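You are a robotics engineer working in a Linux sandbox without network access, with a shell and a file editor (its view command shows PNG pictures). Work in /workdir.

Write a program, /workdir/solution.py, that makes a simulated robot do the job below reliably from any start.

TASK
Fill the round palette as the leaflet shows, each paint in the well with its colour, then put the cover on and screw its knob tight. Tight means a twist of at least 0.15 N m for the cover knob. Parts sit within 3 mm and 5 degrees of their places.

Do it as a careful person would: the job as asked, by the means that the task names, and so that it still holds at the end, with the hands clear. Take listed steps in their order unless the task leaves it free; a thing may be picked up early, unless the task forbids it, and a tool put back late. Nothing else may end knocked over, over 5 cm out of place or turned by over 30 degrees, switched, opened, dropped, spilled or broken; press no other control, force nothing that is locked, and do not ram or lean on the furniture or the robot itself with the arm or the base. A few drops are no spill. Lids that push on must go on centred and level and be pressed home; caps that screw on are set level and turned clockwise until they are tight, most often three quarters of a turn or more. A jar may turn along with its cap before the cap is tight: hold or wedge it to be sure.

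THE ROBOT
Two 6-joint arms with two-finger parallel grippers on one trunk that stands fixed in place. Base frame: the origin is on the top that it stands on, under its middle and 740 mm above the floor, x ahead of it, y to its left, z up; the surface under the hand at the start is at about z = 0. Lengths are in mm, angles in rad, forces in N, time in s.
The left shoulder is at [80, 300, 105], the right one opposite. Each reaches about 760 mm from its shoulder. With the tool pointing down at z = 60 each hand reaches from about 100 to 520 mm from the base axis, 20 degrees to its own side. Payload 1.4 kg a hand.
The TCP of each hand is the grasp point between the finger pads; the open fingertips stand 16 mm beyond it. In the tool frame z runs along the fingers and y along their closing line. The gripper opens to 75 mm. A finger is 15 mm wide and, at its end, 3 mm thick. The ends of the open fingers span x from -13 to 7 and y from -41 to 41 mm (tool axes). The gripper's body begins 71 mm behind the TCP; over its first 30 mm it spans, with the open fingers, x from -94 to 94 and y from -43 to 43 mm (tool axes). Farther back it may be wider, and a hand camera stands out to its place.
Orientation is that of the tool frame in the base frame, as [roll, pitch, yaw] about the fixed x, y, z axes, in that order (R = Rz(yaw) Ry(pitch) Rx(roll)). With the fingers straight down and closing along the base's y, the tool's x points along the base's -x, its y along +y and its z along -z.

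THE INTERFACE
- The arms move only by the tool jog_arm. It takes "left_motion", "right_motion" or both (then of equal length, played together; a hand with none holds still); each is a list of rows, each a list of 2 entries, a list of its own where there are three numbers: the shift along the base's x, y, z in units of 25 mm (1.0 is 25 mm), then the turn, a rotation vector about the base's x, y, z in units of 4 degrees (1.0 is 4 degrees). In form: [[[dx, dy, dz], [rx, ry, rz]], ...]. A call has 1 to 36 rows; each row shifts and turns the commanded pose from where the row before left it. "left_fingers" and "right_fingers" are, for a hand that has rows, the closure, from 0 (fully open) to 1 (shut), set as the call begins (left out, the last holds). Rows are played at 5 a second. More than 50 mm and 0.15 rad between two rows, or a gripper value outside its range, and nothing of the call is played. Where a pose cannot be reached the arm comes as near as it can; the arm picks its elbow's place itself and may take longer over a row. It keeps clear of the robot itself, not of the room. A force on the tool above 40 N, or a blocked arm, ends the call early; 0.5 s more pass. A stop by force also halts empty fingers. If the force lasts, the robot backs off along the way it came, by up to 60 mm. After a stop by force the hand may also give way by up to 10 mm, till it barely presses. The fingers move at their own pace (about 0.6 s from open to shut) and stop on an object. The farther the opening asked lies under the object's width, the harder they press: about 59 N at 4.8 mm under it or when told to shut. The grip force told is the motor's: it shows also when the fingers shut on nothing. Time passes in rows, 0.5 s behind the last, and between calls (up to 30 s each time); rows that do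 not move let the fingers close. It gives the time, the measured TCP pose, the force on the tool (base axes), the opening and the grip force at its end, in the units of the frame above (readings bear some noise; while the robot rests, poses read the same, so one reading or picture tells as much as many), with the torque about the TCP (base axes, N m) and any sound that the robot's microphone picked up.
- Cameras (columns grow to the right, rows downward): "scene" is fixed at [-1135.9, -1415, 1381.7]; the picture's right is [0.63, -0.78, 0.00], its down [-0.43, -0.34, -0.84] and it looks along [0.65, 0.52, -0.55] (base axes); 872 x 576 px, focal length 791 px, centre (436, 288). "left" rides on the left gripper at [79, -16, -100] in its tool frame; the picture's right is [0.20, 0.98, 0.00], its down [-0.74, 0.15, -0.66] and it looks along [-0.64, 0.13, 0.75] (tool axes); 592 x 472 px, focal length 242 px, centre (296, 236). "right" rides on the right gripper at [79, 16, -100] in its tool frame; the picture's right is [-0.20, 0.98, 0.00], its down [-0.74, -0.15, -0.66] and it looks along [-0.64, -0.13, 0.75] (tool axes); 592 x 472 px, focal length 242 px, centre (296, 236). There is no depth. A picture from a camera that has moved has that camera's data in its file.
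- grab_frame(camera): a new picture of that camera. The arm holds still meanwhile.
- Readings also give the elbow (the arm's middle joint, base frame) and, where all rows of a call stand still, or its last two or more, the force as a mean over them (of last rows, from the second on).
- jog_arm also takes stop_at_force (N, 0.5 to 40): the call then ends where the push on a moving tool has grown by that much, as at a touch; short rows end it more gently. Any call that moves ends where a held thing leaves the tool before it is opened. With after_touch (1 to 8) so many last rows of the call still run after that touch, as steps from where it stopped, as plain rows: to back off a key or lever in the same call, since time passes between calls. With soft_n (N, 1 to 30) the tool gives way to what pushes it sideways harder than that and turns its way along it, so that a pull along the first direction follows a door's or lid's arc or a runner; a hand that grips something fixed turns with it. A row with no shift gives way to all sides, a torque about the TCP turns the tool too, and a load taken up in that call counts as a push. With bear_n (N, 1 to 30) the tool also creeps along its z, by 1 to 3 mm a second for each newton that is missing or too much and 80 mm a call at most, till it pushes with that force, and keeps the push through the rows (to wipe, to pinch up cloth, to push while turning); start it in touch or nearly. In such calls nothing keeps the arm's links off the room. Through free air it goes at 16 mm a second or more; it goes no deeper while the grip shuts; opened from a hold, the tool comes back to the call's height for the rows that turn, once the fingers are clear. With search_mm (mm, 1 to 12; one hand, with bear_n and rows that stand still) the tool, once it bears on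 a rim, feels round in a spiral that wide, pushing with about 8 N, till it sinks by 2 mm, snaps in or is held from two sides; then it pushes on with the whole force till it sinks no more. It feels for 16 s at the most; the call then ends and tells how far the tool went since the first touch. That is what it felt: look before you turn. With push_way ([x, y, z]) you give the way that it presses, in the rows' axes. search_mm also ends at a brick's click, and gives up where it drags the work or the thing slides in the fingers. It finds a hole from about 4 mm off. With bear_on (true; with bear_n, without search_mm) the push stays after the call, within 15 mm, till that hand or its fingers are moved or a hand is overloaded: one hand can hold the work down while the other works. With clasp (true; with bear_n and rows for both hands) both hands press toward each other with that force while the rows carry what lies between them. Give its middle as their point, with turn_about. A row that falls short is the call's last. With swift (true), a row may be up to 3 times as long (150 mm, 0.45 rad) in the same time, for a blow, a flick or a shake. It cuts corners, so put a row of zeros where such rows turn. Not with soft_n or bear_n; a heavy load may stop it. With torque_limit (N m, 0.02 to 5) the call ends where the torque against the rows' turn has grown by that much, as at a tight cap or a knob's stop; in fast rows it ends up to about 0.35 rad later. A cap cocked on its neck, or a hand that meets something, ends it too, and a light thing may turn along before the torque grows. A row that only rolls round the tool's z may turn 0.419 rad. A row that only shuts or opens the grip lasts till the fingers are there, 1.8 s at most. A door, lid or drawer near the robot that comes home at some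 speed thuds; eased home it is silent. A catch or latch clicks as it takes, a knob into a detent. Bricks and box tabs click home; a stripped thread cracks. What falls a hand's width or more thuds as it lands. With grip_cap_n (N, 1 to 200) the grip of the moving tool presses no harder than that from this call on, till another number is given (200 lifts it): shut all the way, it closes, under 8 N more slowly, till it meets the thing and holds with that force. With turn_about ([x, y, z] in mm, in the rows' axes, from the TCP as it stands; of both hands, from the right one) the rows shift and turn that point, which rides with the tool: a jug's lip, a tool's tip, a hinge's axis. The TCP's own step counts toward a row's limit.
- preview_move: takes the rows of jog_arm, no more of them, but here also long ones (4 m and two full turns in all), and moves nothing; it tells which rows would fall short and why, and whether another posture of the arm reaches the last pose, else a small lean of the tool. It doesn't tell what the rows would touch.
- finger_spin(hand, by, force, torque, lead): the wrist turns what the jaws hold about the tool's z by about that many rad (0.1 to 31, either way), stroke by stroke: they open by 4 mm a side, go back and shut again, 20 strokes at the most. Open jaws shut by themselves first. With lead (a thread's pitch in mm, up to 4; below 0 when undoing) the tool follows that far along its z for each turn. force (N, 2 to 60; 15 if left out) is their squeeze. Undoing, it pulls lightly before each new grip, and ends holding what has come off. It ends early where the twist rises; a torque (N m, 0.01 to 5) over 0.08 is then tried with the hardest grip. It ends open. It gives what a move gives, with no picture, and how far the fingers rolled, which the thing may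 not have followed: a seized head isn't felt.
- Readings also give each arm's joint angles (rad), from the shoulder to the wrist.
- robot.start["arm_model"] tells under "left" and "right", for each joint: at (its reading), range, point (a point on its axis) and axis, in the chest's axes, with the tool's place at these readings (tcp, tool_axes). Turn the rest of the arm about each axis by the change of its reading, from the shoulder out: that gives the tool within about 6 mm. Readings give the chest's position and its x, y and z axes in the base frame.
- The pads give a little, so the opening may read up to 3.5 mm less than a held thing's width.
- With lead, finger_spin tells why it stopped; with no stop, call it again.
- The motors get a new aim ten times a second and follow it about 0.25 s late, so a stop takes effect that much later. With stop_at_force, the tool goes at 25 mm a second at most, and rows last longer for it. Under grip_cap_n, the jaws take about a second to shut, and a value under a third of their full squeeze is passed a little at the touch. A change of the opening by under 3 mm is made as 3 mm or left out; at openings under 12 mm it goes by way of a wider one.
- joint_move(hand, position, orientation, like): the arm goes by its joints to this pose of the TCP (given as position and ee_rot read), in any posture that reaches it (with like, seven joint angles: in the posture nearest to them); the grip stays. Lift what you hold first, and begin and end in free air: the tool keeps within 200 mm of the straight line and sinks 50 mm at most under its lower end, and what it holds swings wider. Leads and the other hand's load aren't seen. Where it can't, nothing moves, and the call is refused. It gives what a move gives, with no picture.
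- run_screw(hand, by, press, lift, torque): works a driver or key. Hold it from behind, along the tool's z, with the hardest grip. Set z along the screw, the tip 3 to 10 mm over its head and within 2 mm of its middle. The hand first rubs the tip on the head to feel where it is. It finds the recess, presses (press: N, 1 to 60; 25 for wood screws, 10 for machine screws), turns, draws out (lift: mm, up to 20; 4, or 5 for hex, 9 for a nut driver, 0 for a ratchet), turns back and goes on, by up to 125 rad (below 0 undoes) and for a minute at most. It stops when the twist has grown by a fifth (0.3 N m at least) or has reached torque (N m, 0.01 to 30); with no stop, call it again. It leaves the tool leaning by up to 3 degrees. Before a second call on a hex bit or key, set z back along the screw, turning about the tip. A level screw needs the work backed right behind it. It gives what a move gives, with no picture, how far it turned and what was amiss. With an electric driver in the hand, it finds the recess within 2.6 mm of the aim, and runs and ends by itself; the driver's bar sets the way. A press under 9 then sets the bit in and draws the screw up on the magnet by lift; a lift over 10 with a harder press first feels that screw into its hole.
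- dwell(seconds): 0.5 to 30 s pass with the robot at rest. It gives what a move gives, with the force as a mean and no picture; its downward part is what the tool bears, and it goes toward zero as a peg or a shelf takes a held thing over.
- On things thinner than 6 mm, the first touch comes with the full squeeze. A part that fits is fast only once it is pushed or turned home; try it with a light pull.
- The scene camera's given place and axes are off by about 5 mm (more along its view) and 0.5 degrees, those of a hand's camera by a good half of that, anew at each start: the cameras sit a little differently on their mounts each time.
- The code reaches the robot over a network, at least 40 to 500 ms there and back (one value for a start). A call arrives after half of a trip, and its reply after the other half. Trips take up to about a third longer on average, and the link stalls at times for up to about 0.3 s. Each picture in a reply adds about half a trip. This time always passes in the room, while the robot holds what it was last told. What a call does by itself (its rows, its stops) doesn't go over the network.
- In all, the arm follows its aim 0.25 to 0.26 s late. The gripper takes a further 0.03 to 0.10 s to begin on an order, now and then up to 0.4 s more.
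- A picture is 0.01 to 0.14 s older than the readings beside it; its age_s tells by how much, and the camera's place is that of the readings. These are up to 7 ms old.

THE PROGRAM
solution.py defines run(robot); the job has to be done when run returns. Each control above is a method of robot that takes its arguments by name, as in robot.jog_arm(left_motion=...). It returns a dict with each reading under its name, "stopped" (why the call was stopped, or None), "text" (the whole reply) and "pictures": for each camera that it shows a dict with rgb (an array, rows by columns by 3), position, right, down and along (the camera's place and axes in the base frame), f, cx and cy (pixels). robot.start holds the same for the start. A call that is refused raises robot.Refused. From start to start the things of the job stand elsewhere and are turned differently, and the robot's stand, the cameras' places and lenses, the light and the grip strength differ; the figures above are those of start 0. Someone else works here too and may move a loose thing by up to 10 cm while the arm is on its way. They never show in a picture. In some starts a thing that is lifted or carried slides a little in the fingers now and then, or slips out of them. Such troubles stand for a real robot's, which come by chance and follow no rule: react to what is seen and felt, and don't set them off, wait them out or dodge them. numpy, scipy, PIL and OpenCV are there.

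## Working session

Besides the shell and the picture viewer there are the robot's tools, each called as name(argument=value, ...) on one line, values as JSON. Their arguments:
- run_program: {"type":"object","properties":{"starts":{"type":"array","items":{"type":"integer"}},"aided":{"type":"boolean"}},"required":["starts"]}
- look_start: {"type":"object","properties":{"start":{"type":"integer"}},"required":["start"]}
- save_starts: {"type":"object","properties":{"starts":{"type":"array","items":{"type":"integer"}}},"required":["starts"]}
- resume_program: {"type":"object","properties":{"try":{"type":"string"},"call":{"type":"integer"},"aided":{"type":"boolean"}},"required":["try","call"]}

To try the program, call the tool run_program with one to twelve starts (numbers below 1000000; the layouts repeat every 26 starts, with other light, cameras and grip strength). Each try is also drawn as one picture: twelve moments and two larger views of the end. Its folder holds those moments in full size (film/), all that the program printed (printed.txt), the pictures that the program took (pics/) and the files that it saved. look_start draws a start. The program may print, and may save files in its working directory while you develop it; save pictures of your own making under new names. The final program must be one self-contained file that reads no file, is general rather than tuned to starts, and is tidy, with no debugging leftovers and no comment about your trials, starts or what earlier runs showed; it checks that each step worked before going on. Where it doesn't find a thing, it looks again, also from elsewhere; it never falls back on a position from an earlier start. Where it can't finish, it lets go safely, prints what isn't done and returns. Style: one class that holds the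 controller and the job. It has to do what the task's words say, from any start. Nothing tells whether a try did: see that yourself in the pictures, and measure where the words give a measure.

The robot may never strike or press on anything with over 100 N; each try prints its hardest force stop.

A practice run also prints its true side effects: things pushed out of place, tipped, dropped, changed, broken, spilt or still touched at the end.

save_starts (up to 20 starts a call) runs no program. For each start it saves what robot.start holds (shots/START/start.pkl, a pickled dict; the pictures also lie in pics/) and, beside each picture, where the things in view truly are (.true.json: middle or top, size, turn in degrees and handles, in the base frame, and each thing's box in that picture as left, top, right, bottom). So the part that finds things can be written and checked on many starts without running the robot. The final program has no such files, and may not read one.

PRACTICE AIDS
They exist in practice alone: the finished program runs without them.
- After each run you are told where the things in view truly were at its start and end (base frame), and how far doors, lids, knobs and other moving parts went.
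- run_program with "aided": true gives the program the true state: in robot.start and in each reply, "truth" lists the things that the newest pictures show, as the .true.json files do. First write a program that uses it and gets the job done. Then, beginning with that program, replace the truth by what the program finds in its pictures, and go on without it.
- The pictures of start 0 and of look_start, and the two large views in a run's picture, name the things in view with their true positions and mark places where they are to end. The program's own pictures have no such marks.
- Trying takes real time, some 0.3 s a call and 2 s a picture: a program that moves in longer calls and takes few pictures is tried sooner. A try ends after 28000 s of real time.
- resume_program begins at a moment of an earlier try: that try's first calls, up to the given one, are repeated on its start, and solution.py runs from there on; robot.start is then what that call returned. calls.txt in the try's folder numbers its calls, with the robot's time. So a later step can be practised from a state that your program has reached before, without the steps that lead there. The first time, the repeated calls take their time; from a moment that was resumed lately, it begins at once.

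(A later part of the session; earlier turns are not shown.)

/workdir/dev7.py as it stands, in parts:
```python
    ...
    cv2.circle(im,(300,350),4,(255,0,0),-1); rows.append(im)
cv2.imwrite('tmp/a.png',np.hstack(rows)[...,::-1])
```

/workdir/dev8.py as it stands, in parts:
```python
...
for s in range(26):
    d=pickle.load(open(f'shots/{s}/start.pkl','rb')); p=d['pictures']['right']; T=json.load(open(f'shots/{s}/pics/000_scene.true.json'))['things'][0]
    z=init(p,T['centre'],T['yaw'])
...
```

```bash
mkdir -p /workdir/src; cd /workdir; cat > src/a_head.py <<'EOF'
"""Fill the colour-wheel palette, put its cover on and screw the knob tight.

Every part is found by fitting its outline to the pictures of the hand cameras.  A Kalman filter
over these fits calibrates both arms while they work.  The right hand does all the fitting and
aligns each part with its seat in one and the same picture; parts beyond its reach, or lying the
wrong way round for its wrist, are first set down on a free spot.  Lengths are in mm.
"""
import itertools
from types import SimpleNamespace

import cv2
import numpy as np
from scipy.spatial.transform import Rotation

DEG = np.pi / 180
HANDS = ("left", "right")

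# The parts, in the leaflet's order, with the bearing of their seats on the palette.
POTS = {"black": 60, "grey": 300, "brown": 180}
PANS = {"pink": 225, "red": 270, "orange": 315, "yellow": 0,
        "green": 45, "teal": 90, "blue": 135, "purple": 180}
PARTS = [*POTS, *PANS, "cover", "knob"]
THINGS = ["palette", *PARTS]

# Paints in a white-balanced picture: hue, its tolerance, least saturation, colour against white.
PAINTS = {"pink": (330, 15, 0.22, (1.0, 0.54, 0.77)), "red": (0, 9, 0.35, (0.76, 0.24, 0.24)),
          "orange": (18, 8, 0.5, (0.94, 0.44, 0.22)), "yellow": (47, 8, 0.56, (0.95, 0.78, 0.17)),
          "green": (110, 28, 0.25, (0.31, 0.62, 0.25)), "teal": (183, 20, 0.28, (0.2, 0.67, 0.69)),
          "blue": (227, 19, 0.3, (0.25, 0.36, 0.74)), "purple": (272, 22, 0.25, (0.4, 0.24, 0.58))}

# The palette.
PALETTE_RADIUS, RIM_Z, FLOOR_Z, POST_Z = 113.0, 16.0, 6.5, 70.0
WELL_RADIUS, RING_RADIUS, DAB_RADII = 74.0, 28.54, (75.2, 100.65)

# Each kind of part: height, width between the fingers, radius of its footprint.
HEIGHT = {"pan": 20.0, "pot": 20.0, "cover": 37.0, "knob": 17.0}
WIDTH = {"pan": 38.8, "pot": 27.0, "cover": 28.0, "knob": 32.0}
RADIUS = {"pan": 41.0, "pot": 13.5, "cover": 111.0, "knob": 16.0, "palette": PALETTE_RADIUS}

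# The arms: joint angles are counted from the posture with the upper arm up and the tool down.
UPPER_ARM, FOREARM, WRIST, SHOULDER = 264.0, np.array([245.0, 0, 60]), 74.0, 20.0
TCP_FROM_WRIST = np.array([44.0, 0, 166.3])
TOOL_DOWN = np.diag([-1.0, 1, -1, 1])
OPEN_WIDTH, TIP_Z = 75.0, 15.0
FRICTION_BAND = np.array([6, 12, 10, 9, 9, 7]) * 1e-3
JOINT_PLAY = np.array([2.5, 1, 1, 1.5, 1.8, 1.2]) * 1e-3
ARM_STATES = 16


def kind_of(name):
    return "pan" if name in PANS else "pot" if name in POTS else name


def frame(position=(0, 0, 0), turn=(0, 0, 0)):
    """A 4 x 4 pose from a position and a rotation vector."""
    pose = np.eye(4)
    pose[:3, :3] = cv2.Rodrigues(np.array(turn, float))[0]
    pose[:3, 3] = position
    return pose


def upright(x, y, z=0.0, yaw=0.0):
    return frame((x, y, z), (0, 0, yaw))


def inverse(pose):
    return np.linalg.inv(pose)


def carry(pose, points):
    return np.asarray(points, float) @ pose[:3, :3].T + pose[:3, 3]


def nudged(pose, step):
    """The pose turned about its own origin by step[:3] and shifted by step[3:], in outer axes."""
    moved = frame(turn=step[:3]) @ pose
    moved[:3, 3] = pose[:3, 3] + step[3:]
    return moved


def raised(pose, height):
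    return frame((0, 0, height)) @ pose


def difference(pose, origin):
    """The step that nudges origin into pose."""
    turn = Rotation.from_matrix(pose[:3, :3] @ origin[:3, :3].T).as_rotvec()
    return np.r_[turn, pose[:3, 3] - origin[:3, 3]]


def yaw_of(pose):
    return np.arctan2(pose[1, 0] - pose[0, 1], pose[0, 0] + pose[1, 1])


def lean_of(pose):
    return np.arccos(np.clip(pose[2, 2], -1, 1))


def wrapped(angle):
    return (angle + np.pi) % (2 * np.pi) - np.pi


def length(vector):
    return np.linalg.norm(vector, axis=-1)


def unit(vector):
    return vector / np.maximum(length(vector), 1e-9)[..., None]


def spokes(count):
    """Level unit vectors, evenly spread."""
    angle = np.arange(count) * 2 * np.pi / count
    return np.stack([np.cos(angle), np.sin(angle), 0 * angle], 1)


def grid(reach, step):
    """Level offsets on a square grid."""
    ticks = np.arange(-reach, reach + 1e-6, step)
    return np.stack(np.broadcast_arrays(ticks[:, None], ticks, 0.0), -1).reshape(-1, 3)


def seat_of(name):
    """Where a part belongs, in the palette's frame."""
    if name in PANS:
        return upright(0, 0, FLOOR_Z, PANS[name] * DEG) @ upright(WELL_RADIUS, 0)
    if name in POTS:
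        return upright(0, 0, FLOOR_Z, POTS[name] * DEG) @ upright(RING_RADIUS, 0)
    return upright(0, 0, RIM_Z + (HEIGHT["cover"] if name == "knob" else 0))


# An outline is an array of edge samples.  Each has four vectors: its place, the edge's
# direction, the way to its brighter side, and the side from which it shows (zero: all sides).

def line(start, end, count, bright, shows=(0, 0, 0)):
    start, end = np.array(start, float), np.array(end, float)
    places = start + (end - start) * np.linspace(0.1, 0.9, count)[:, None]
    return np.stack(np.broadcast_arrays(places, unit(end - start), bright, shows), 1)


def circle(centre, radius, count, bright, shows=0):
    out = spokes(count)
    return np.stack([centre + radius * out, np.cross([0, 0, 1], out), bright * out, shows * out], 1)


def placed(pose, outline):
    moved = outline @ pose[:3, :3].T
    moved[:, 0] += pose[:3, 3]
    return moved


def trapezoid(inset, z):
    """The corners of a pan, clockwise from above, drawn in by inset."""
    def corner(x, side):
        half = (WELL_RADIUS + x) * np.tan(np.pi / 8) - (2.45 + inset) / np.cos(np.pi / 8)
        return x, side * half, z
    x = WIDTH["pan"] / 2 - inset
    return np.array([corner(x, 1), corner(x, -1), corner(-x, -1), corner(-x, 1)])


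def polygon(corners, spacing, shows=0):
    """The sides of a level clockwise polygon that is darker than what surrounds it."""
    sides = []
    for start, end in zip(corners, np.roll(corners, -1, 0)):
        out = unit(np.cross([0, 0, 1], end - start))
        sides.append(line(start, end, round(length(end - start) / spacing), out, shows * out))
    return np.concatenate(sides)


def palette_outline():
    edges = [circle([0, 0, RIM_Z], PALETTE_RADIUS, 160, -1)]
    for name in PANS:
        well = seat_of(name)
        edges.append(placed(well, polygon(trapezoid(-0.58, RIM_Z - FLOOR_Z), 5)))
        edges.append(placed(well, line((-24.1, -20, RIM_Z - FLOOR_Z), (-24.1, 20, RIM_Z - FLOOR_Z),
                                       8, (1, 0, 0))))
    for name in POTS:
        centre = np.r_[seat_of(name)[:2, 3], RIM_Z]
        edges += [circle(centre, 14.08, 20, 1), circle(centre, 17.12, 20, -1)]
    return np.concatenate(edges)


def finger_outline(side):
    """The silhouette of the end of a wide open finger, in the tool's frame."""
    y = side * OPEN_WIDTH / 2
    return np.concatenate([
        line((7, y + side * FP[0], 13), (7, y + side * FP[1], -3), 10, (0, side, 0)),
        line((FP[2], y, 9), (FP[3], y, -16), 10, (0, -side, 0)),
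        line((6, y + side * 0.5, FP[4]), (6, y + side * 2, FP[4]), 3, (0, 0, 1))])


FP = [3.5, 8, -9, -24, 15]
OUTLINES = {
    "palette": palette_outline(),
    "pan": np.concatenate([polygon(trapezoid(1.6, 20), 2.5, 1), polygon(trapezoid(1.6, 19), 2.5, -1)]),
    "pot": np.concatenate([circle([0, 0, 20], 11.9, 40, 1), circle([0, 0, 20], 13.5, 40, -1)]),
    "cover": np.concatenate([circle([0, 0, 37], 4.5, 24, 1), circle([0, 0, 37], 14, 40, -1)]),
    "knob": np.concatenate([circle([0, 0, 17], 4.2, 20, 1), circle([0, 0, 17], 15.7, 48, 1, -1),
                            circle([0, 0, 0], 15.7, 48, 1, 1)]),
}


def cylinder(radius, bottom, top):
    rim = radius * spokes(16)
    return np.concatenate([rim + [0, 0, bottom], rim + [0, 0, top]])


# Convex hulls of what hides other things.
HULLS = {"pan": np.concatenate([trapezoid(0, 0), trapezoid(0, 20)]), "pot": cylinder(13.5, 0, 20),
         "cover": cylinder(14, 17, 37), "knob": cylinder(16, 0, 17), "palette": cylinder(4, 6, POST_Z)}

# Sections through a finger, from its tip to its root: z, the two ends in x, thickness.
FINGER = [(15.5, -5, 7, 3), (-4, -17, 8, 9), (-35, -37, 10, 27), (-58, -68, 12, 44), (-72, -94, 14, 44)]


def gripper_hulls(width):
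    """Convex pieces of the gripper with its fingers width apart, in the tool's frame."""
    hulls = [np.array(list(itertools.product((-94, 2), (-50, 50), (-71, -100))), float)]
    for side in (-1, 1):
        rings = [[(x, side * (width / 2 + y), z) for x in (back, front) for y in (0, thick)]
                 for z, back, front, thick in FINGER]
        hulls += [np.array(low + high, float) for low, high in zip(rings, rings[1:])]
    return hulls


def project(view, points):
    """Pixels of points in the base frame; those behind the camera land outside the picture."""
    local = (points - view.pose[:3, 3]) @ view.pose[:3, :3]
    return view.focal * local[..., :2] / np.maximum(local[..., 2:], 5.0) + view.centre


def cast(view, pixels, z):
    """Where the rays through these pixels meet the level z."""
    flat = (np.asarray(pixels, float) - view.centre) / view.focal
    rays = np.concatenate([flat, np.ones_like(flat[..., :1])], -1) @ view.pose[:3, :3].T
    return view.pose[:3, 3] + rays * (z - view.pose[2, 3]) / np.minimum(rays[..., 2:], -0.05)


def sample(image, pixels):
    """Nearest values of an image at pixels; zero outside it."""
    column, row = np.moveaxis(np.floor(np.clip(pixels, -1, 9999)).astype(int), -1, 0)
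    inside = (column >= 0) & (row >= 0) & (column < image.shape[1]) & (row < image.shape[0])
    values = image[np.where(inside, row, 0), np.where(inside, column, 0)]
    values[~inside] = 0
    return values


def paint_mask(hsv, colour):
    hue, tolerance, saturation, _ = PAINTS[colour]
    off = np.abs((hsv[..., 0] - hue + 180) % 360 - 180)
    return (off < tolerance) & (hsv[..., 1] > saturation) & (hsv[..., 2] > 25)


class Failure(Exception):
    """A step did not work out."""

EOF
cat > src/b_model.py <<'EOF'

class PaletteJob:
    """The controller of both arms, and the job that they do."""

    def __init__(self, robot):
        self.robot = robot
        self.readings = robot.start
        self.arms = {hand: self.new_arm(hand) for hand in HANDS}
        self.state = np.zeros(2 * ARM_STATES + 3 * len(THINGS))
        self.covariance = np.eye(len(self.state))
        self.known = {}         # name: its last seen pose in the base frame
        self.seated = {}        # name: its pose in the palette's frame
        for hand in HANDS:
            self.init_calibration(hand)

    # ------------------------------------------------------------ kinematics and calibration

    def new_arm(self, hand):
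        picture = self.readings["pictures"][hand]
        camera = frame(picture["position"])
        camera[:3, :3] = Rotation.from_matrix(
            np.stack([picture[axis] for axis in ("right", "down", "along")], 1)).as_matrix()
        foot = self.readings["arm_model"][hand]["point"][0]
        first = ARM_STATES * HANDS.index(hand)
        tool = self.read_tool(hand)
        return SimpleNamespace(
            base=np.array([foot[0], foot[1], 0]) + self.readings["chest position"],
            mount=inverse(tool) @ camera, command=tool, states=slice(first, first + ARM_STATES),
            bias=np.zeros(6), held=None, grip=None)

    def read_tool(self, hand):
        turn = Rotation.from_euler("xyz", self.readings[hand + "_ee_rot"]).as_rotvec()
        return frame(self.readings[hand + "_position"], turn)

    def read_joints(self, hand):
        q = self.readings[hand + "_joint angles"]
        side = 1 if hand == "right" else -1
        joints = np.array([side * q[0], q[1], q[3] - np.pi / 2, q[4] - np.pi / 2,
                           side * (np.pi / 2 - q[5]), -side * q[6]])
        from_pose = self.solve(hand, self.read_tool(hand))
        if from_pose is None or np.abs(from_pose - joints).max() > 0.01:
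            return joints
        return (joints + from_pose) / 2

    def chain(self, hand, joints):
        """The nominal tool pose at these joint angles, and a point and the axis of each joint."""
        offsets = [self.arms[hand].base, (SHOULDER, 0, 0), (0, 0, UPPER_ARM), FOREARM,
                   (0, 0, -WRIST), (0, 0, 0)]
        pose, points, axes = np.eye(4), [], []
        for offset, index, angle in zip(offsets, (2, 1, 1, 1, 0, 2), joints):
            pose = pose @ frame(offset, np.eye(3)[index] * angle)
            points.append(pose[:3, 3])
            axes.append(pose[:3, index])
        return pose @ TOOL_DOWN @ frame(TCP_FROM_WRIST), np.array(points), np.array(axes)

    def solve(self, hand, tool):
        """The nominal joint angles for a tool pose, or None if it is too far away."""
        wrist = carry(tool, -TCP_FROM_WRIST) - self.arms[hand].base
        swing = np.arctan2(wrist[1], wrist[0])
        turn = upright(0, 0, 0, -swing) @ tool @ TOOL_DOWN
        pitch, sway = np.arctan2(turn[0, 2], turn[2, 2]), -np.arcsin(turn[1, 2])
        x = length(wrist[:2]) - SHOULDER + WRIST * np.sin(pitch)
        z = wrist[2] + WRIST * np.cos(pitch)
        span, forearm = np.hypot(x, z), length(FOREARM)
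        if not 60 < span < UPPER_ARM + forearm - 1:
            return None
        shoulder = np.arctan2(x, z) - np.arccos(
            (UPPER_ARM ** 2 + span ** 2 - forearm ** 2) / (2 * UPPER_ARM * span))
        elbow = np.arccos((span ** 2 - UPPER_ARM ** 2 - forearm ** 2) / (2 * UPPER_ARM * forearm))
        elbow -= np.arctan2(FOREARM[0], FOREARM[2])
        return np.array([swing, shoulder, elbow, pitch - shoulder - elbow, sway,
                         np.arctan2(turn[1, 0], turn[1, 1])])

    def loads(self, hand, joints):
        """Roughly, the torque of the arm's own weight on each joint, in N m."""
        tool, points, axes = self.chain(hand, joints)
        centres = np.array([points[1:3].mean(0), points[2:4].mean(0), points[4] + 50 * tool[:3, 2]])
        weights = np.array([0.012, 0.010, 0.013])
        beyond = np.arange(6)[:, None] <= [1, 2, 5]
        torques = np.cross(centres - points[:, None], [0, 0, -1.0]) * (weights * beyond)[..., None]
        return (torques.sum(1) * axes).sum(1)

    def joint_errors(self, hand, joints):
        """How far the true joint angles lie from those read: offsets, and sag under load."""
        values = self.state[self.arms[hand].states]
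        return values[:6] + np.r_[0, values[6:10], 0] * self.loads(hand, joints)

    def tool_pose(self, hand):
        """Where the tool truly is, as far as the calibration tells."""
        joints = self.read_joints(hand)
        return self.chain(hand, joints + self.joint_errors(hand, joints))[0]

    def joints_for(self, hand, tool):
        """The joint readings at which the tool truly has this pose, or None."""
        joints = self.solve(hand, tool)
        return None if joints is None else joints - self.joint_errors(hand, joints)

    def mount_of(self, hand):
        arm = self.arms[hand]
        return nudged(arm.mount, self.state[arm.states][10:])

    def sensitivity(self, hand, joints, point):
        """How a thing seen at point turns and shifts with each of the arm's calibration values."""
        tool, points, axes = self.chain(hand, joints)
        camera = (tool @ self.arms[hand].mount)[:3, 3]
        by_joint = np.hstack([axes, np.cross(axes, point - points)])
        by_sag = (by_joint * self.loads(hand, joints)[:, None])[1:5]
        own = tool[:3, :3].T
        return np.vstack([by_joint, by_sag, np.hstack([own, np.cross(own, point - camera)]),
                          np.hstack([0 * own, own])]).T

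    def init_calibration(self, hand):
        """The joints may read some degrees wrong, but so that the TCP is only some mm off."""
        states = self.arms[hand].states
        self.state[states][6:10] = [0.0008, 0.002, 0.009, 0.009]
        spread = np.r_[np.array([1, 1.5, 2, 3.5, 2, 3.5]) * DEG, 0.0008, 0.002, 0.004, 0.006,
                       [0.2 * DEG] * 3, [3.0] * 3]
        self.covariance[states, states] = np.diag(spread ** 2)
        joints = self.read_joints(hand)
        rows = np.zeros((3, len(self.state)))
        rows[:, states.start:states.start + 6] = self.sensitivity(
            hand, joints, self.read_tool(hand)[:3, 3])[3:, :6]
        self.learn(rows, np.zeros(3), np.eye(3) * 4.0 ** 2)

    def learn(self, rows, residual, noise):
        """One Kalman update."""
        spread = rows @ self.covariance @ rows.T + noise
        gain = np.linalg.solve(spread, rows @ self.covariance).T
        self.state += gain @ residual
        self.covariance -= gain @ spread @ gain.T
        self.covariance = (self.covariance + self.covariance.T) / 2

    @staticmethod
    def states_of(name):
        first = 2 * ARM_STATES + 3 * THINGS.index(name)
        return slice(first, first + 3)

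    def reset_place(self, name, pose):
        """Take a thing to lie roughly at pose, wherever it was before."""
        states = self.states_of(name)
        self.state[states] = [yaw_of(pose), pose[0, 3], pose[1, 3]]
        self.covariance[states, :] = self.covariance[:, states] = 0
        self.covariance[states, states] = np.diag([0.5, 30.0, 30.0]) ** 2

    def absorb(self, view, name, fit):
        """Learn from the sight of a thing.  Gives its pose, or None if it isn't flat on the table."""
        states, arm = self.states_of(name), self.arms[view.hand]
        by_arm = self.sensitivity(view.hand, view.joints, fit.pose[:3, 3])
        rows = np.zeros((6, len(self.state)))
        rows[:, arm.states] = -by_arm
        rows[2:5, states] = np.eye(3)
        play = by_arm[:, :6] * JOINT_PLAY
        noise = fit.covariance + play @ play.T
        self.covariance[states, states] += np.diag([0.001, 0.1, 0.1]) ** 2
        for fresh in (name not in self.known, True):
            if fresh:
                self.reset_place(name, fit.pose)
            yaw, x, y = self.state[states]
            if kind_of(name) not in ("pan", "palette"):
                yaw = yaw_of(fit.pose)
            residual = difference(fit.pose, upright(x, y, 0, yaw))
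            pull = np.linalg.solve(rows @ self.covariance @ rows.T + noise, residual)
            if residual @ pull < 30:
                self.learn(rows, residual, noise)
                before = view.pose
                self.pose_view(view)
                return view.pose @ inverse(before) @ nudged(fit.pose, -fit.covariance @ pull)
        return None

EOF
cat > src/c_see.py <<'EOF'
    # ------------------------------------------------------------ seeing

    def look(self, hand):
        """A new picture of a hand's camera, ready for fitting."""
        return self.new_view(hand, self.robot.grab_frame(camera=hand)["pictures"][hand])

    def new_view(self, hand, picture):
        rgb = np.asarray(picture["rgb"], np.float32)
        view = SimpleNamespace(
            hand=hand, joints=self.read_joints(hand), focal=picture["f"], channels={},
            centre=np.array([picture["cx"], picture["cy"]]), width=self.readings[hand + "_grip_width"])
        self.pose_view(view)
        body = np.array([(x, y, z) for x, z in ((-14, -105), (-14, -115), (-6, -80)) for y in range(-15, 16)])
        patch = cv2.blur(rgb, (9, 9))
        grey = sample(patch, np.minimum(project(view, carry(view.tool, body)), [591, 465])).mean(0)
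        view.rgb = rgb * (32 / np.maximum(grey, 5)).astype(np.float32)
        view.hsv = cv2.cvtColor(cv2.GaussianBlur(view.rgb, (0, 0), 1.0), cv2.COLOR_RGB2HSV)
        view.clear = self.unhidden(view, np.ones(rgb.shape[:2], np.uint8),
                                   [carry(view.tool, hull) for hull in gripper_hulls(view.width)])
        return view

    def pose_view(self, view):
        view.tool = self.chain(view.hand, view.joints + self.joint_errors(view.hand, view.joints))[0]
        view.pose = view.tool @ self.mount_of(view.hand)

    @staticmethod
    def unhidden(view, clear, hulls):
        """A copy of the mask clear without what lies behind these hulls, or at the border."""
        clear = clear.copy()
        for hull in hulls:
            if ((hull - view.pose[:3, 3]) @ view.pose[:3, 2]).min() > 5:
                corners = cv2.convexHull(np.round(project(view, hull)).astype(np.int32))
                cv2.fillConvexPoly(clear, corners, 0)
                cv2.polylines(clear, [corners], True, 0, 5)
        cv2.rectangle(clear, (0, 0), (clear.shape[1] - 1, clear.shape[0] - 1), 0, 7)
        return clear

    @staticmethod
    def channel(view, name):
        """The grey picture in which a thing's outline shows best, and its blurred gradient."""
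        key = name if name in PANS else "dark" if name in ("knob", "fingers") else "white"
        if key not in view.channels:
            if key in PANS:
                tint = np.array(PAINTS[key][3], np.float32)
                image = view.rgb @ unit(tint.mean() - tint).astype(np.float32)
            else:
                image = view.rgb.mean(2) if key == "dark" else view.rgb[..., 1:].mean(2)
            soft = cv2.GaussianBlur(image, (0, 0), 1.1)
            gradient = np.stack(np.gradient(soft)[::-1], -1)
            view.channels[key] = cv2.GaussianBlur(image, (0, 0), 0.6), gradient
        return view.channels[key]

    @staticmethod
    def edge_pixels(view, edges, shifts=np.zeros(3)):
        """Pixels of placed edges, their normals towards the bright side, and which of them show."""
        places = edges[:, 0] + shifts
        pixels = project(view, places)
        along = unit(project(view, places + 0.2 * edges[:, 1]) - pixels)
        normals = np.stack([-along[..., 1], along[..., 0]], -1)
        bright = project(view, places + 0.2 * edges[:, 2]) - pixels
        normals *= np.sign((bright * normals).sum(-1, keepdims=True))
        return pixels, normals, ((view.pose[:3, 3] - places) * edges[:, 3]).sum(-1) >= 0

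    def match(self, view, name, outline, pose, shifts, clear):
        """For each shift of pose, how well the outline lies on edges of the picture (0 to 1)."""
        edges = placed(pose, outline[::1 + len(outline) // 70])
        pixels, normals, shows = self.edge_pixels(view, edges, shifts[:, None])
        shows &= sample(clear, pixels) > 0
        gradient = sample(self.channel(view, name)[1], pixels)
        strength = (gradient * normals).sum(-1) / (length(gradient) + 2.0)
        return (strength * shows).sum(1) / (shows.sum(1) + 0.15 * len(edges))

    def best_match(self, view, name, outline, poses, shifts, clear):
        scores = np.array([self.match(view, name, outline, pose, shifts, clear) for pose in poses])
        which, shift = np.unravel_index(scores.argmax(), scores.shape)
        return frame(shifts[shift]) @ poses[which]

    @staticmethod
    def find_edges(image, pixels, normals, reach):
        """How far along each normal the steepest rise lies, and whether there is a clear one."""
        steps = np.arange(-reach - 1, reach + 1.01, 0.25)
        spots = pixels[:, None] + normals[:, None] * steps[:, None] - 0.5
        along = (normals[:, ::-1] * [-1, 1])[:, None]
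        profile = sum(cv2.remap(image, (spots + side * along).astype(np.float32), None, cv2.INTER_CUBIC,
                                borderMode=cv2.BORDER_REPLICATE) for side in (-1, 0, 1)) / 3
        rise = profile[:, 4:] - profile[:, :-4]
        peak = rise[:, 1:-1].argmax(1) + 1
        before, top, after = (rise[np.arange(len(peak)), peak + i] for i in (-1, 0, 1))
        offsets = steps[peak + 2] + 0.125 * np.clip(
            (before - after) / np.minimum(before - 2 * top + after, -1e-6), -2, 2)
        return offsets, (top > 3.5) & (np.abs(offsets) < reach)

    def fit(self, view, name, outline, pose, prior, clear, reaches=(4, 3, 2, 1.5, 1.5)):
        """Fit an outline to the picture, starting from pose.  prior is a pose and its covariance."""
        image, stiffness = self.channel(view, name)[0], np.linalg.inv(prior[1])
        for reach in reaches:
            edges = placed(pose, outline)
            pixels, normals, shows = self.edge_pixels(view, edges)
            used = shows & (sample(clear, pixels) > 0)
            if used.sum() < 12:
                return None
            places, pixels, normals = edges[used, 0], pixels[used], normals[used]
            offsets, sharp = self.find_edges(image, pixels, normals, reach)
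            by_shift = np.stack([((project(view, places + 0.05 * axis) - pixels) * normals).sum(1)
                                 for axis in np.eye(3)], 1) / 0.05
            rows = np.hstack([np.cross(places - pose[:3, 3], by_shift), by_shift])
            step, errors = np.zeros(6), offsets
            for scale in np.array([0.7, 0.4, 0.25, 0.25]) * reach:
                weights = sharp / (1 + (errors / scale) ** 2) ** 2 / 0.4 ** 2
                information = rows.T @ (rows * weights[:, None]) + stiffness
                step = np.linalg.solve(information, rows.T @ (weights * offsets)
                                       + stiffness @ difference(prior[0], pose))
                errors = offsets - rows @ step
            pose = nudged(pose, step)
        ray = np.r_[0, 0, 0, pose[:3, 3] - view.pose[:3, 3]] * (0.001 if name == "palette" else 0.006)
        tilt = 0.001 if name == "palette" else 0.006
        covariance = 2 * np.linalg.inv(information) + np.outer(ray, ray) + np.diag([tilt, tilt, 0.001, 0.1, 0.1, 0.1]) ** 2
        return SimpleNamespace(pose=pose, covariance=covariance, count=used.sum(),
                               shown=used.sum() / shows.sum(),
                               quality=(sharp & (np.abs(errors) < 0.7)).mean())

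    def table_prior(self, view, pose):
        """What is known beforehand of a thing that stands level near pose."""
        states = self.arms[view.hand].states
        by_arm = self.sensitivity(view.hand, view.joints, pose[:3, 3])
        doubt = by_arm @ self.covariance[states, states] @ by_arm.T
        return pose, 2 * doubt + np.diag([0.025, 0.025, 0.3, 10, 10, 2.5]) ** 2

    def palette_mask(self, view, palette, names):
        """Where the palette is hidden neither by the named parts nor by the hand and its load."""
        arm = self.arms[view.hand]
        hulls = [carry(palette, HULLS["palette"])]
        hulls += [carry(palette @ self.seated[name], HULLS[kind_of(name)]) for name in names]
        if arm.held:
            hulls.append(carry(view.tool @ arm.grip, HULLS[kind_of(arm.held)]))
        return self.unhidden(view, view.clear, hulls)

    def palette_guess(self, view):
        """The palette's pose from its dabs of colour, or None."""
        dabs, pixels, spots = [], [], []
        for colour, bearing in PANS.items():
            _, _, stats, centres = cv2.connectedComponentsWithStats(
                paint_mask(view.hsv, colour).astype(np.uint8) & view.clear)
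            for size, pixel in zip(stats[1:, 4], centres[1:] + 0.5):
                spot, right, below = cast(view, pixel + [[0, 0], [1, 0], [0, 1]], RIM_Z)
                area = size * length(np.cross(right - spot, below - spot))
                if size < 8 or area < 30 or area > (2500 if colour in self.seated else 550):
                    continue
                radius, z = (DAB_RADII[1], RIM_Z) if area < 130 else (DAB_RADII[0], FLOOR_Z)
                if area >= 130 and colour in self.seated:
                    z += HEIGHT["pan"]
                dabs.append([radius * np.cos(bearing * DEG), radius * np.sin(bearing * DEG), z])
                pixels.append(pixel)
                spots.append(cast(view, pixel, z))
        dabs, pixels, spots = np.array(dabs), np.array(pixels), np.array(spots)
        pose, agreed = None, np.zeros(len(dabs), bool)
        for i, j in itertools.combinations(range(len(dabs)), 2):
            model, seen = (dabs[i] - dabs[j])[:2], (spots[i] - spots[j])[:2]
            if length(model) > 50 and abs(length(seen) / length(model) - 1) < 0.12:
                turn = upright(0, 0, 0, np.arctan2(seen[1], seen[0]) - np.arctan2(model[1], model[0]))
                guess = frame((spots[i] - carry(turn, dabs[i])) * [1, 1, 0]) @ turn
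                near = length(carry(guess, dabs) - spots) < 9
                if near.sum() > max(agreed.sum(), 3):
                    pose, agreed = guess, near
        if pose is None:
            return None
        start, doubt = self.table_prior(view, pose)
        for scale in (8, 4, 2, 1.5, 1.5):
            now = project(view, carry(pose, dabs[agreed]))
            rows = np.stack([(project(view, carry(nudged(pose, 1e-3 * axis), dabs[agreed])) - now).ravel()
                             for axis in np.eye(6)], 1) / 1e-3
            errors = pixels[agreed] - now
            weights = np.repeat(1 / (1 + (length(errors) / scale) ** 2), 2)
            stiffness = np.linalg.inv(doubt)
            pose = nudged(pose, np.linalg.solve(
                rows.T @ (rows * weights[:, None]) + stiffness,
                rows.T @ (weights * errors.ravel()) + stiffness @ difference(start, pose)))
        return pose

    def see_palette(self, view):
        """The palette's pose in this view, or None."""
        outline, fits = OUTLINES["palette"], []
        for guess in (self.palette_guess(view), self.known.get("palette")):
            if guess is None:
                continue
            clear = self.palette_mask(view, guess, self.seated)
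            guess = self.best_match(view, "palette", outline, [guess], grid(4.5, 1.5), clear)
            level = upright(*guess[:2, 3], 0, yaw_of(guess))
            fit = self.fit(view, "palette", outline, guess, self.table_prior(view, level), clear)
            if fit and fit.count > 60 and fit.quality > 0.55:
                fits.append(fit)
                if fit.quality > 0.7:
                    break
        if not fits:
            return None
        fit = max(fits, key=lambda found: found.quality)
        pose = self.absorb(view, "palette", fit)
        if pose is not None:
            self.known["palette"] = upright(*pose[:2, 3], 0, yaw_of(pose))
        self.last_fit = fit
        return pose

    def guesses(self, view, name):
        """Poses on the table at which the picture may show a part, the likeliest first."""
        kind, top = kind_of(name), HEIGHT[kind_of(name)]
        outline, found = OUTLINES[kind], []
        if kind == "pan":
            _, _, stats, centres = cv2.connectedComponentsWithStats(
                paint_mask(view.hsv, name).astype(np.uint8) & view.clear)
            for size, pixel in zip(stats[1:, 4], centres[1:] + 0.5):
                spot, right, below = cast(view, pixel + [[0, 0], [1, 0], [0, 1]], top)
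                area = size * length(np.cross(right - spot, below - spot))
                if size > 100 and 600 < area < 3200 and length(spot - view.pose[:3, 3]) < 480:
                    poses = [upright(*spot[:2], 0, yaw) for yaw in np.arange(0, 360, 6) * DEG]
                    found.append(self.best_match(view, name, outline, poses,
                                                 grid(6 if area > 1400 else 12, 2), view.clear))
            return found
        shifts = grid(330, 1.5) + view.tool[:3, 3] * [1, 1, 0]
        pixels = project(view, shifts + [0, 0, top])
        hue, saturation, value = sample(view.hsv, pixels).T
        wood = (hue > 25) & (hue < 50) & (saturation > 0.2) & (value > 30)
        keep = ~wood & (value < (85 if kind != "pot" else 999)) & (sample(view.clear, pixels) > 0)
        shifts = shifts[keep]
        scores = self.match(view, name, outline[::2], np.eye(4), shifts, view.clear)
        while len(found) < 6 and len(scores) and scores.max() > 0.2:
            best = shifts[scores.argmax()]
            found.append(frame(best))
            scores[length(shifts - best) < 12] = 0
        return found

    def looks_like(self, view, name, pose):
        """Whether the colours at this pose are those of the named part."""
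        kind = kind_of(name)

        def colours(points):
            pixels = project(view, carry(pose, points + [0, 0, HEIGHT[kind]]))
            return sample(view.hsv, pixels[sample(view.clear, pixels) > 0])

        inside = colours(np.concatenate([radius * spokes(16) for radius in (6.5, 8, 9.5)]))
        if len(inside) < 10:
            return False
        _, saturation, value = np.median(inside, 0)
        if kind == "pan":
            return paint_mask(colours(grid(14, 2)), name).mean() > 0.4
        if kind == "knob":
            return value < 75 and saturation < 0.3
        if kind == "cover":
            return value > 65 and saturation < 0.2 and colours(spokes(8) * 2)[:, 2].sum() < 8 * 0.7 * value
        pixels = project(view, carry(pose, 12.7 * spokes(32) + [0, 0, HEIGHT[kind]]))
        white = np.percentile(sample(view.rgb, pixels)[:, 1], 70)
        shade = np.percentile(inside[:, 2], 20) / max(white, 1)
        self.last_colour = (saturation, shade)
        if saturation > 0.2:
            return name == "brown" and abs((np.median(inside[:, 0]) - 12 + 180) % 360 - 180) < 15
        return name == "black" and shade < 0.45 or name == "grey" and 0.55 < shade < 0.95

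    def see_part(self, view, name):
        """The pose of a part that stands on the table, or None."""
        outline = OUTLINES[kind_of(name)]

        def starts():
            if name in self.known:
                yield self.best_match(view, name, outline, [self.known[name]], grid(12, 1), view.clear)
            yield from self.guesses(view, name)

        for guess in starts():
            fit = self.fit(view, name, outline, guess, self.table_prior(view, guess), view.clear)
            if fit and fit.shown > 0.55 and fit.quality > 0.7 and self.looks_like(view, name, fit.pose):
                pose = self.absorb(view, name, fit)
                if pose is not None:
                    self.known[name] = upright(*pose[:2, 3], 0, yaw_of(pose))
                    self.last_fit = fit
                    return pose
        return None

EOF
cat > build.sh <<'EOF'
#!/bin/bash
cd /workdir; cat src/[a-y]_*.py > core.py
EOF
chmod +x build.sh; ./build.sh
cat > devlib.py <<'EOF'
import pickle,json,importlib,numpy as np,cv2
from core import *
import core
np.set_printoptions(suppress=True,linewidth=170,precision=2)
class Fake:
    def __init__(s,st): s.start=st
def tname(n): return {'palette':'round palette','cover':'palette cover','knob':'cover knob'}.get(n) or f"{n} paint {kind_of(n)}"
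def truth(T,n):
    for t in T:
        if t['name']==tname(n): return upright(*t['centre'][:2],t['foot_top_z'][0],(t['yaw']+(90 if n=='palette' else 0))*DEG)
def draw(view,items,mask=None,scale=2):
    im=np.clip(view.rgb*1.2,0,255).astype(np.uint8)
    if mask is not None: im[mask==0,2]=120
    im=cv2.resize(im,None,fx=scale,fy=scale,interpolation=cv2.INTER_CUBIC)
    for outline,pose in items:
        px,n,sh=PaletteJob.edge_pixels(view,placed(pose,outline))
        for p in px[sh]:
            if np.abs(p).max()<2000: cv2.circle(im,tuple(int(v) for v in p*scale),1,(0,255,0),-1)
    return np.ascontiguousarray(im[::-1,::-1,::-1])
EOF
cat > dev9.py <<'EOF'
from devlib import *
from scipy.optimize import least_squares
V=[]
for s in range(26):
    d=pickle.load(open(f'shots/{s}/start.pkl','rb')); J=PaletteJob(Fake(d))
    for h in HANDS:
        v=J.new_view(h,d['pictures'][h]); V.append((J,v))
out=lambda:np.concatenate([finger_outline(-1),finger_outline(1)])
poses=[]
for J,v in V:
    ones=np.ones_like(v.clear); sh=np.array(list(itertools.product(np.arange(-8,8.1,1),np.arange(-8,8.1,1),(-4,0,4))))@v.pose[:3,:3].T
    poses.append(J.best_match(v,'fingers',out(),[v.tool],sh,ones))
for it in range(5):
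    M=[];Q=[]
    for i,(J,v) in enumerate(V):
        f=J.fit(v,'fingers',out(),poses[i],(v.tool,np.diag([.002]*3+[4]*3)**2),np.ones_like(v.clear),(3,2,1.5)); poses[i]=f.pose; Q.append(f.quality)
        px,n,_=J.edge_pixels(v,placed(f.pose,out())); o,ok=J.find_edges(J.channel(v,'fingers')[0],px,n,2); M.append((px+n*o[:,None],n,ok))
    def F(x):
        core.FP[:]=x[:5]; o=out()[:,0]; r=[]
        for i,(J,v) in enumerate(V):
            T=v.tool.copy(); T[:3,:3]=poses[i][:3,:3]
            r.append((((project(v,carry(T,o+x[5+3*i:8+3*i]))-M[i][0])*M[i][1]).sum(1))*M[i][2]); r.append(x[5+3*i:8+3*i]*.05)
        return np.concatenate(r)
    x0=np.r_[core.FP,np.ravel([(inverse(v.tool)@p)[:3,3] for (J,v),p in zip(V,poses)])]
    s=least_squares(F,x0,loss='cauchy',f_scale=.4,max_nfev=6); F(s.x); S=s.x[5:].reshape(-1,3)
    for i,(J,v) in enumerate(V): poses[i][:3,3]=carry(v.tool,S[i])
    print(s.x[:5],np.percentile(Q,[5,50]),S[::2].mean(0),S[1::2].mean(0),S.std(0))
print([ (k,S[2*k+1]) for k in (1,4,13,20)])
ims=[draw(V[i][1],[(out(),poses[i])],V[i][1].clear if i<2 else None)[:700,150:1050] for i in (0,1,8,27)]
cv2.imwrite('tmp/a.png',np.vstack([np.hstack(ims[:2]),np.hstack(ims[2:])]))
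EOF
time python3 dev9.py
```

```text
[  2.73   5.33  -8.02 -27.06  14.25] [0.56 0.63] [-1.45 -0.29  1.1 ] [-0.77  0.64  1.88] [2.44 1.98 2.75]
[  2.47   5.33 -10.04 -28.6   14.71] [0.85 0.96] [-0.73 -0.35 -0.26] [-0.05  0.73  0.39] [2.43 1.99 2.75]
[  2.4    5.25 -10.37 -28.39  14.65] [0.89 0.98] [-0.62 -0.37 -0.27] [0.07 0.75 0.38] [2.43 1.99 2.74]
[  2.39   5.24 -10.39 -28.38  14.66] [0.9 1. ] [-0.62 -0.37 -0.26] [0.07 0.75 0.38] [2.43 1.99 2.74]
[  2.39   5.24 -10.39 -28.38  14.66] [0.9 1. ] [-0.62 -0.37 -0.26] [0.07 0.75 0.39] [2.43 1.99 2.74]
[(1, array([-4.33,  2.76,  3.78])), (4, array([-2.36, -3.46,  4.17])), (13, array([2.84, 3.26, 4.25])), (20, array([ 0.46,  0.89, -2.72]))]
real	0m13.672s
user	0m12.586s
sys	0m1.055s
```

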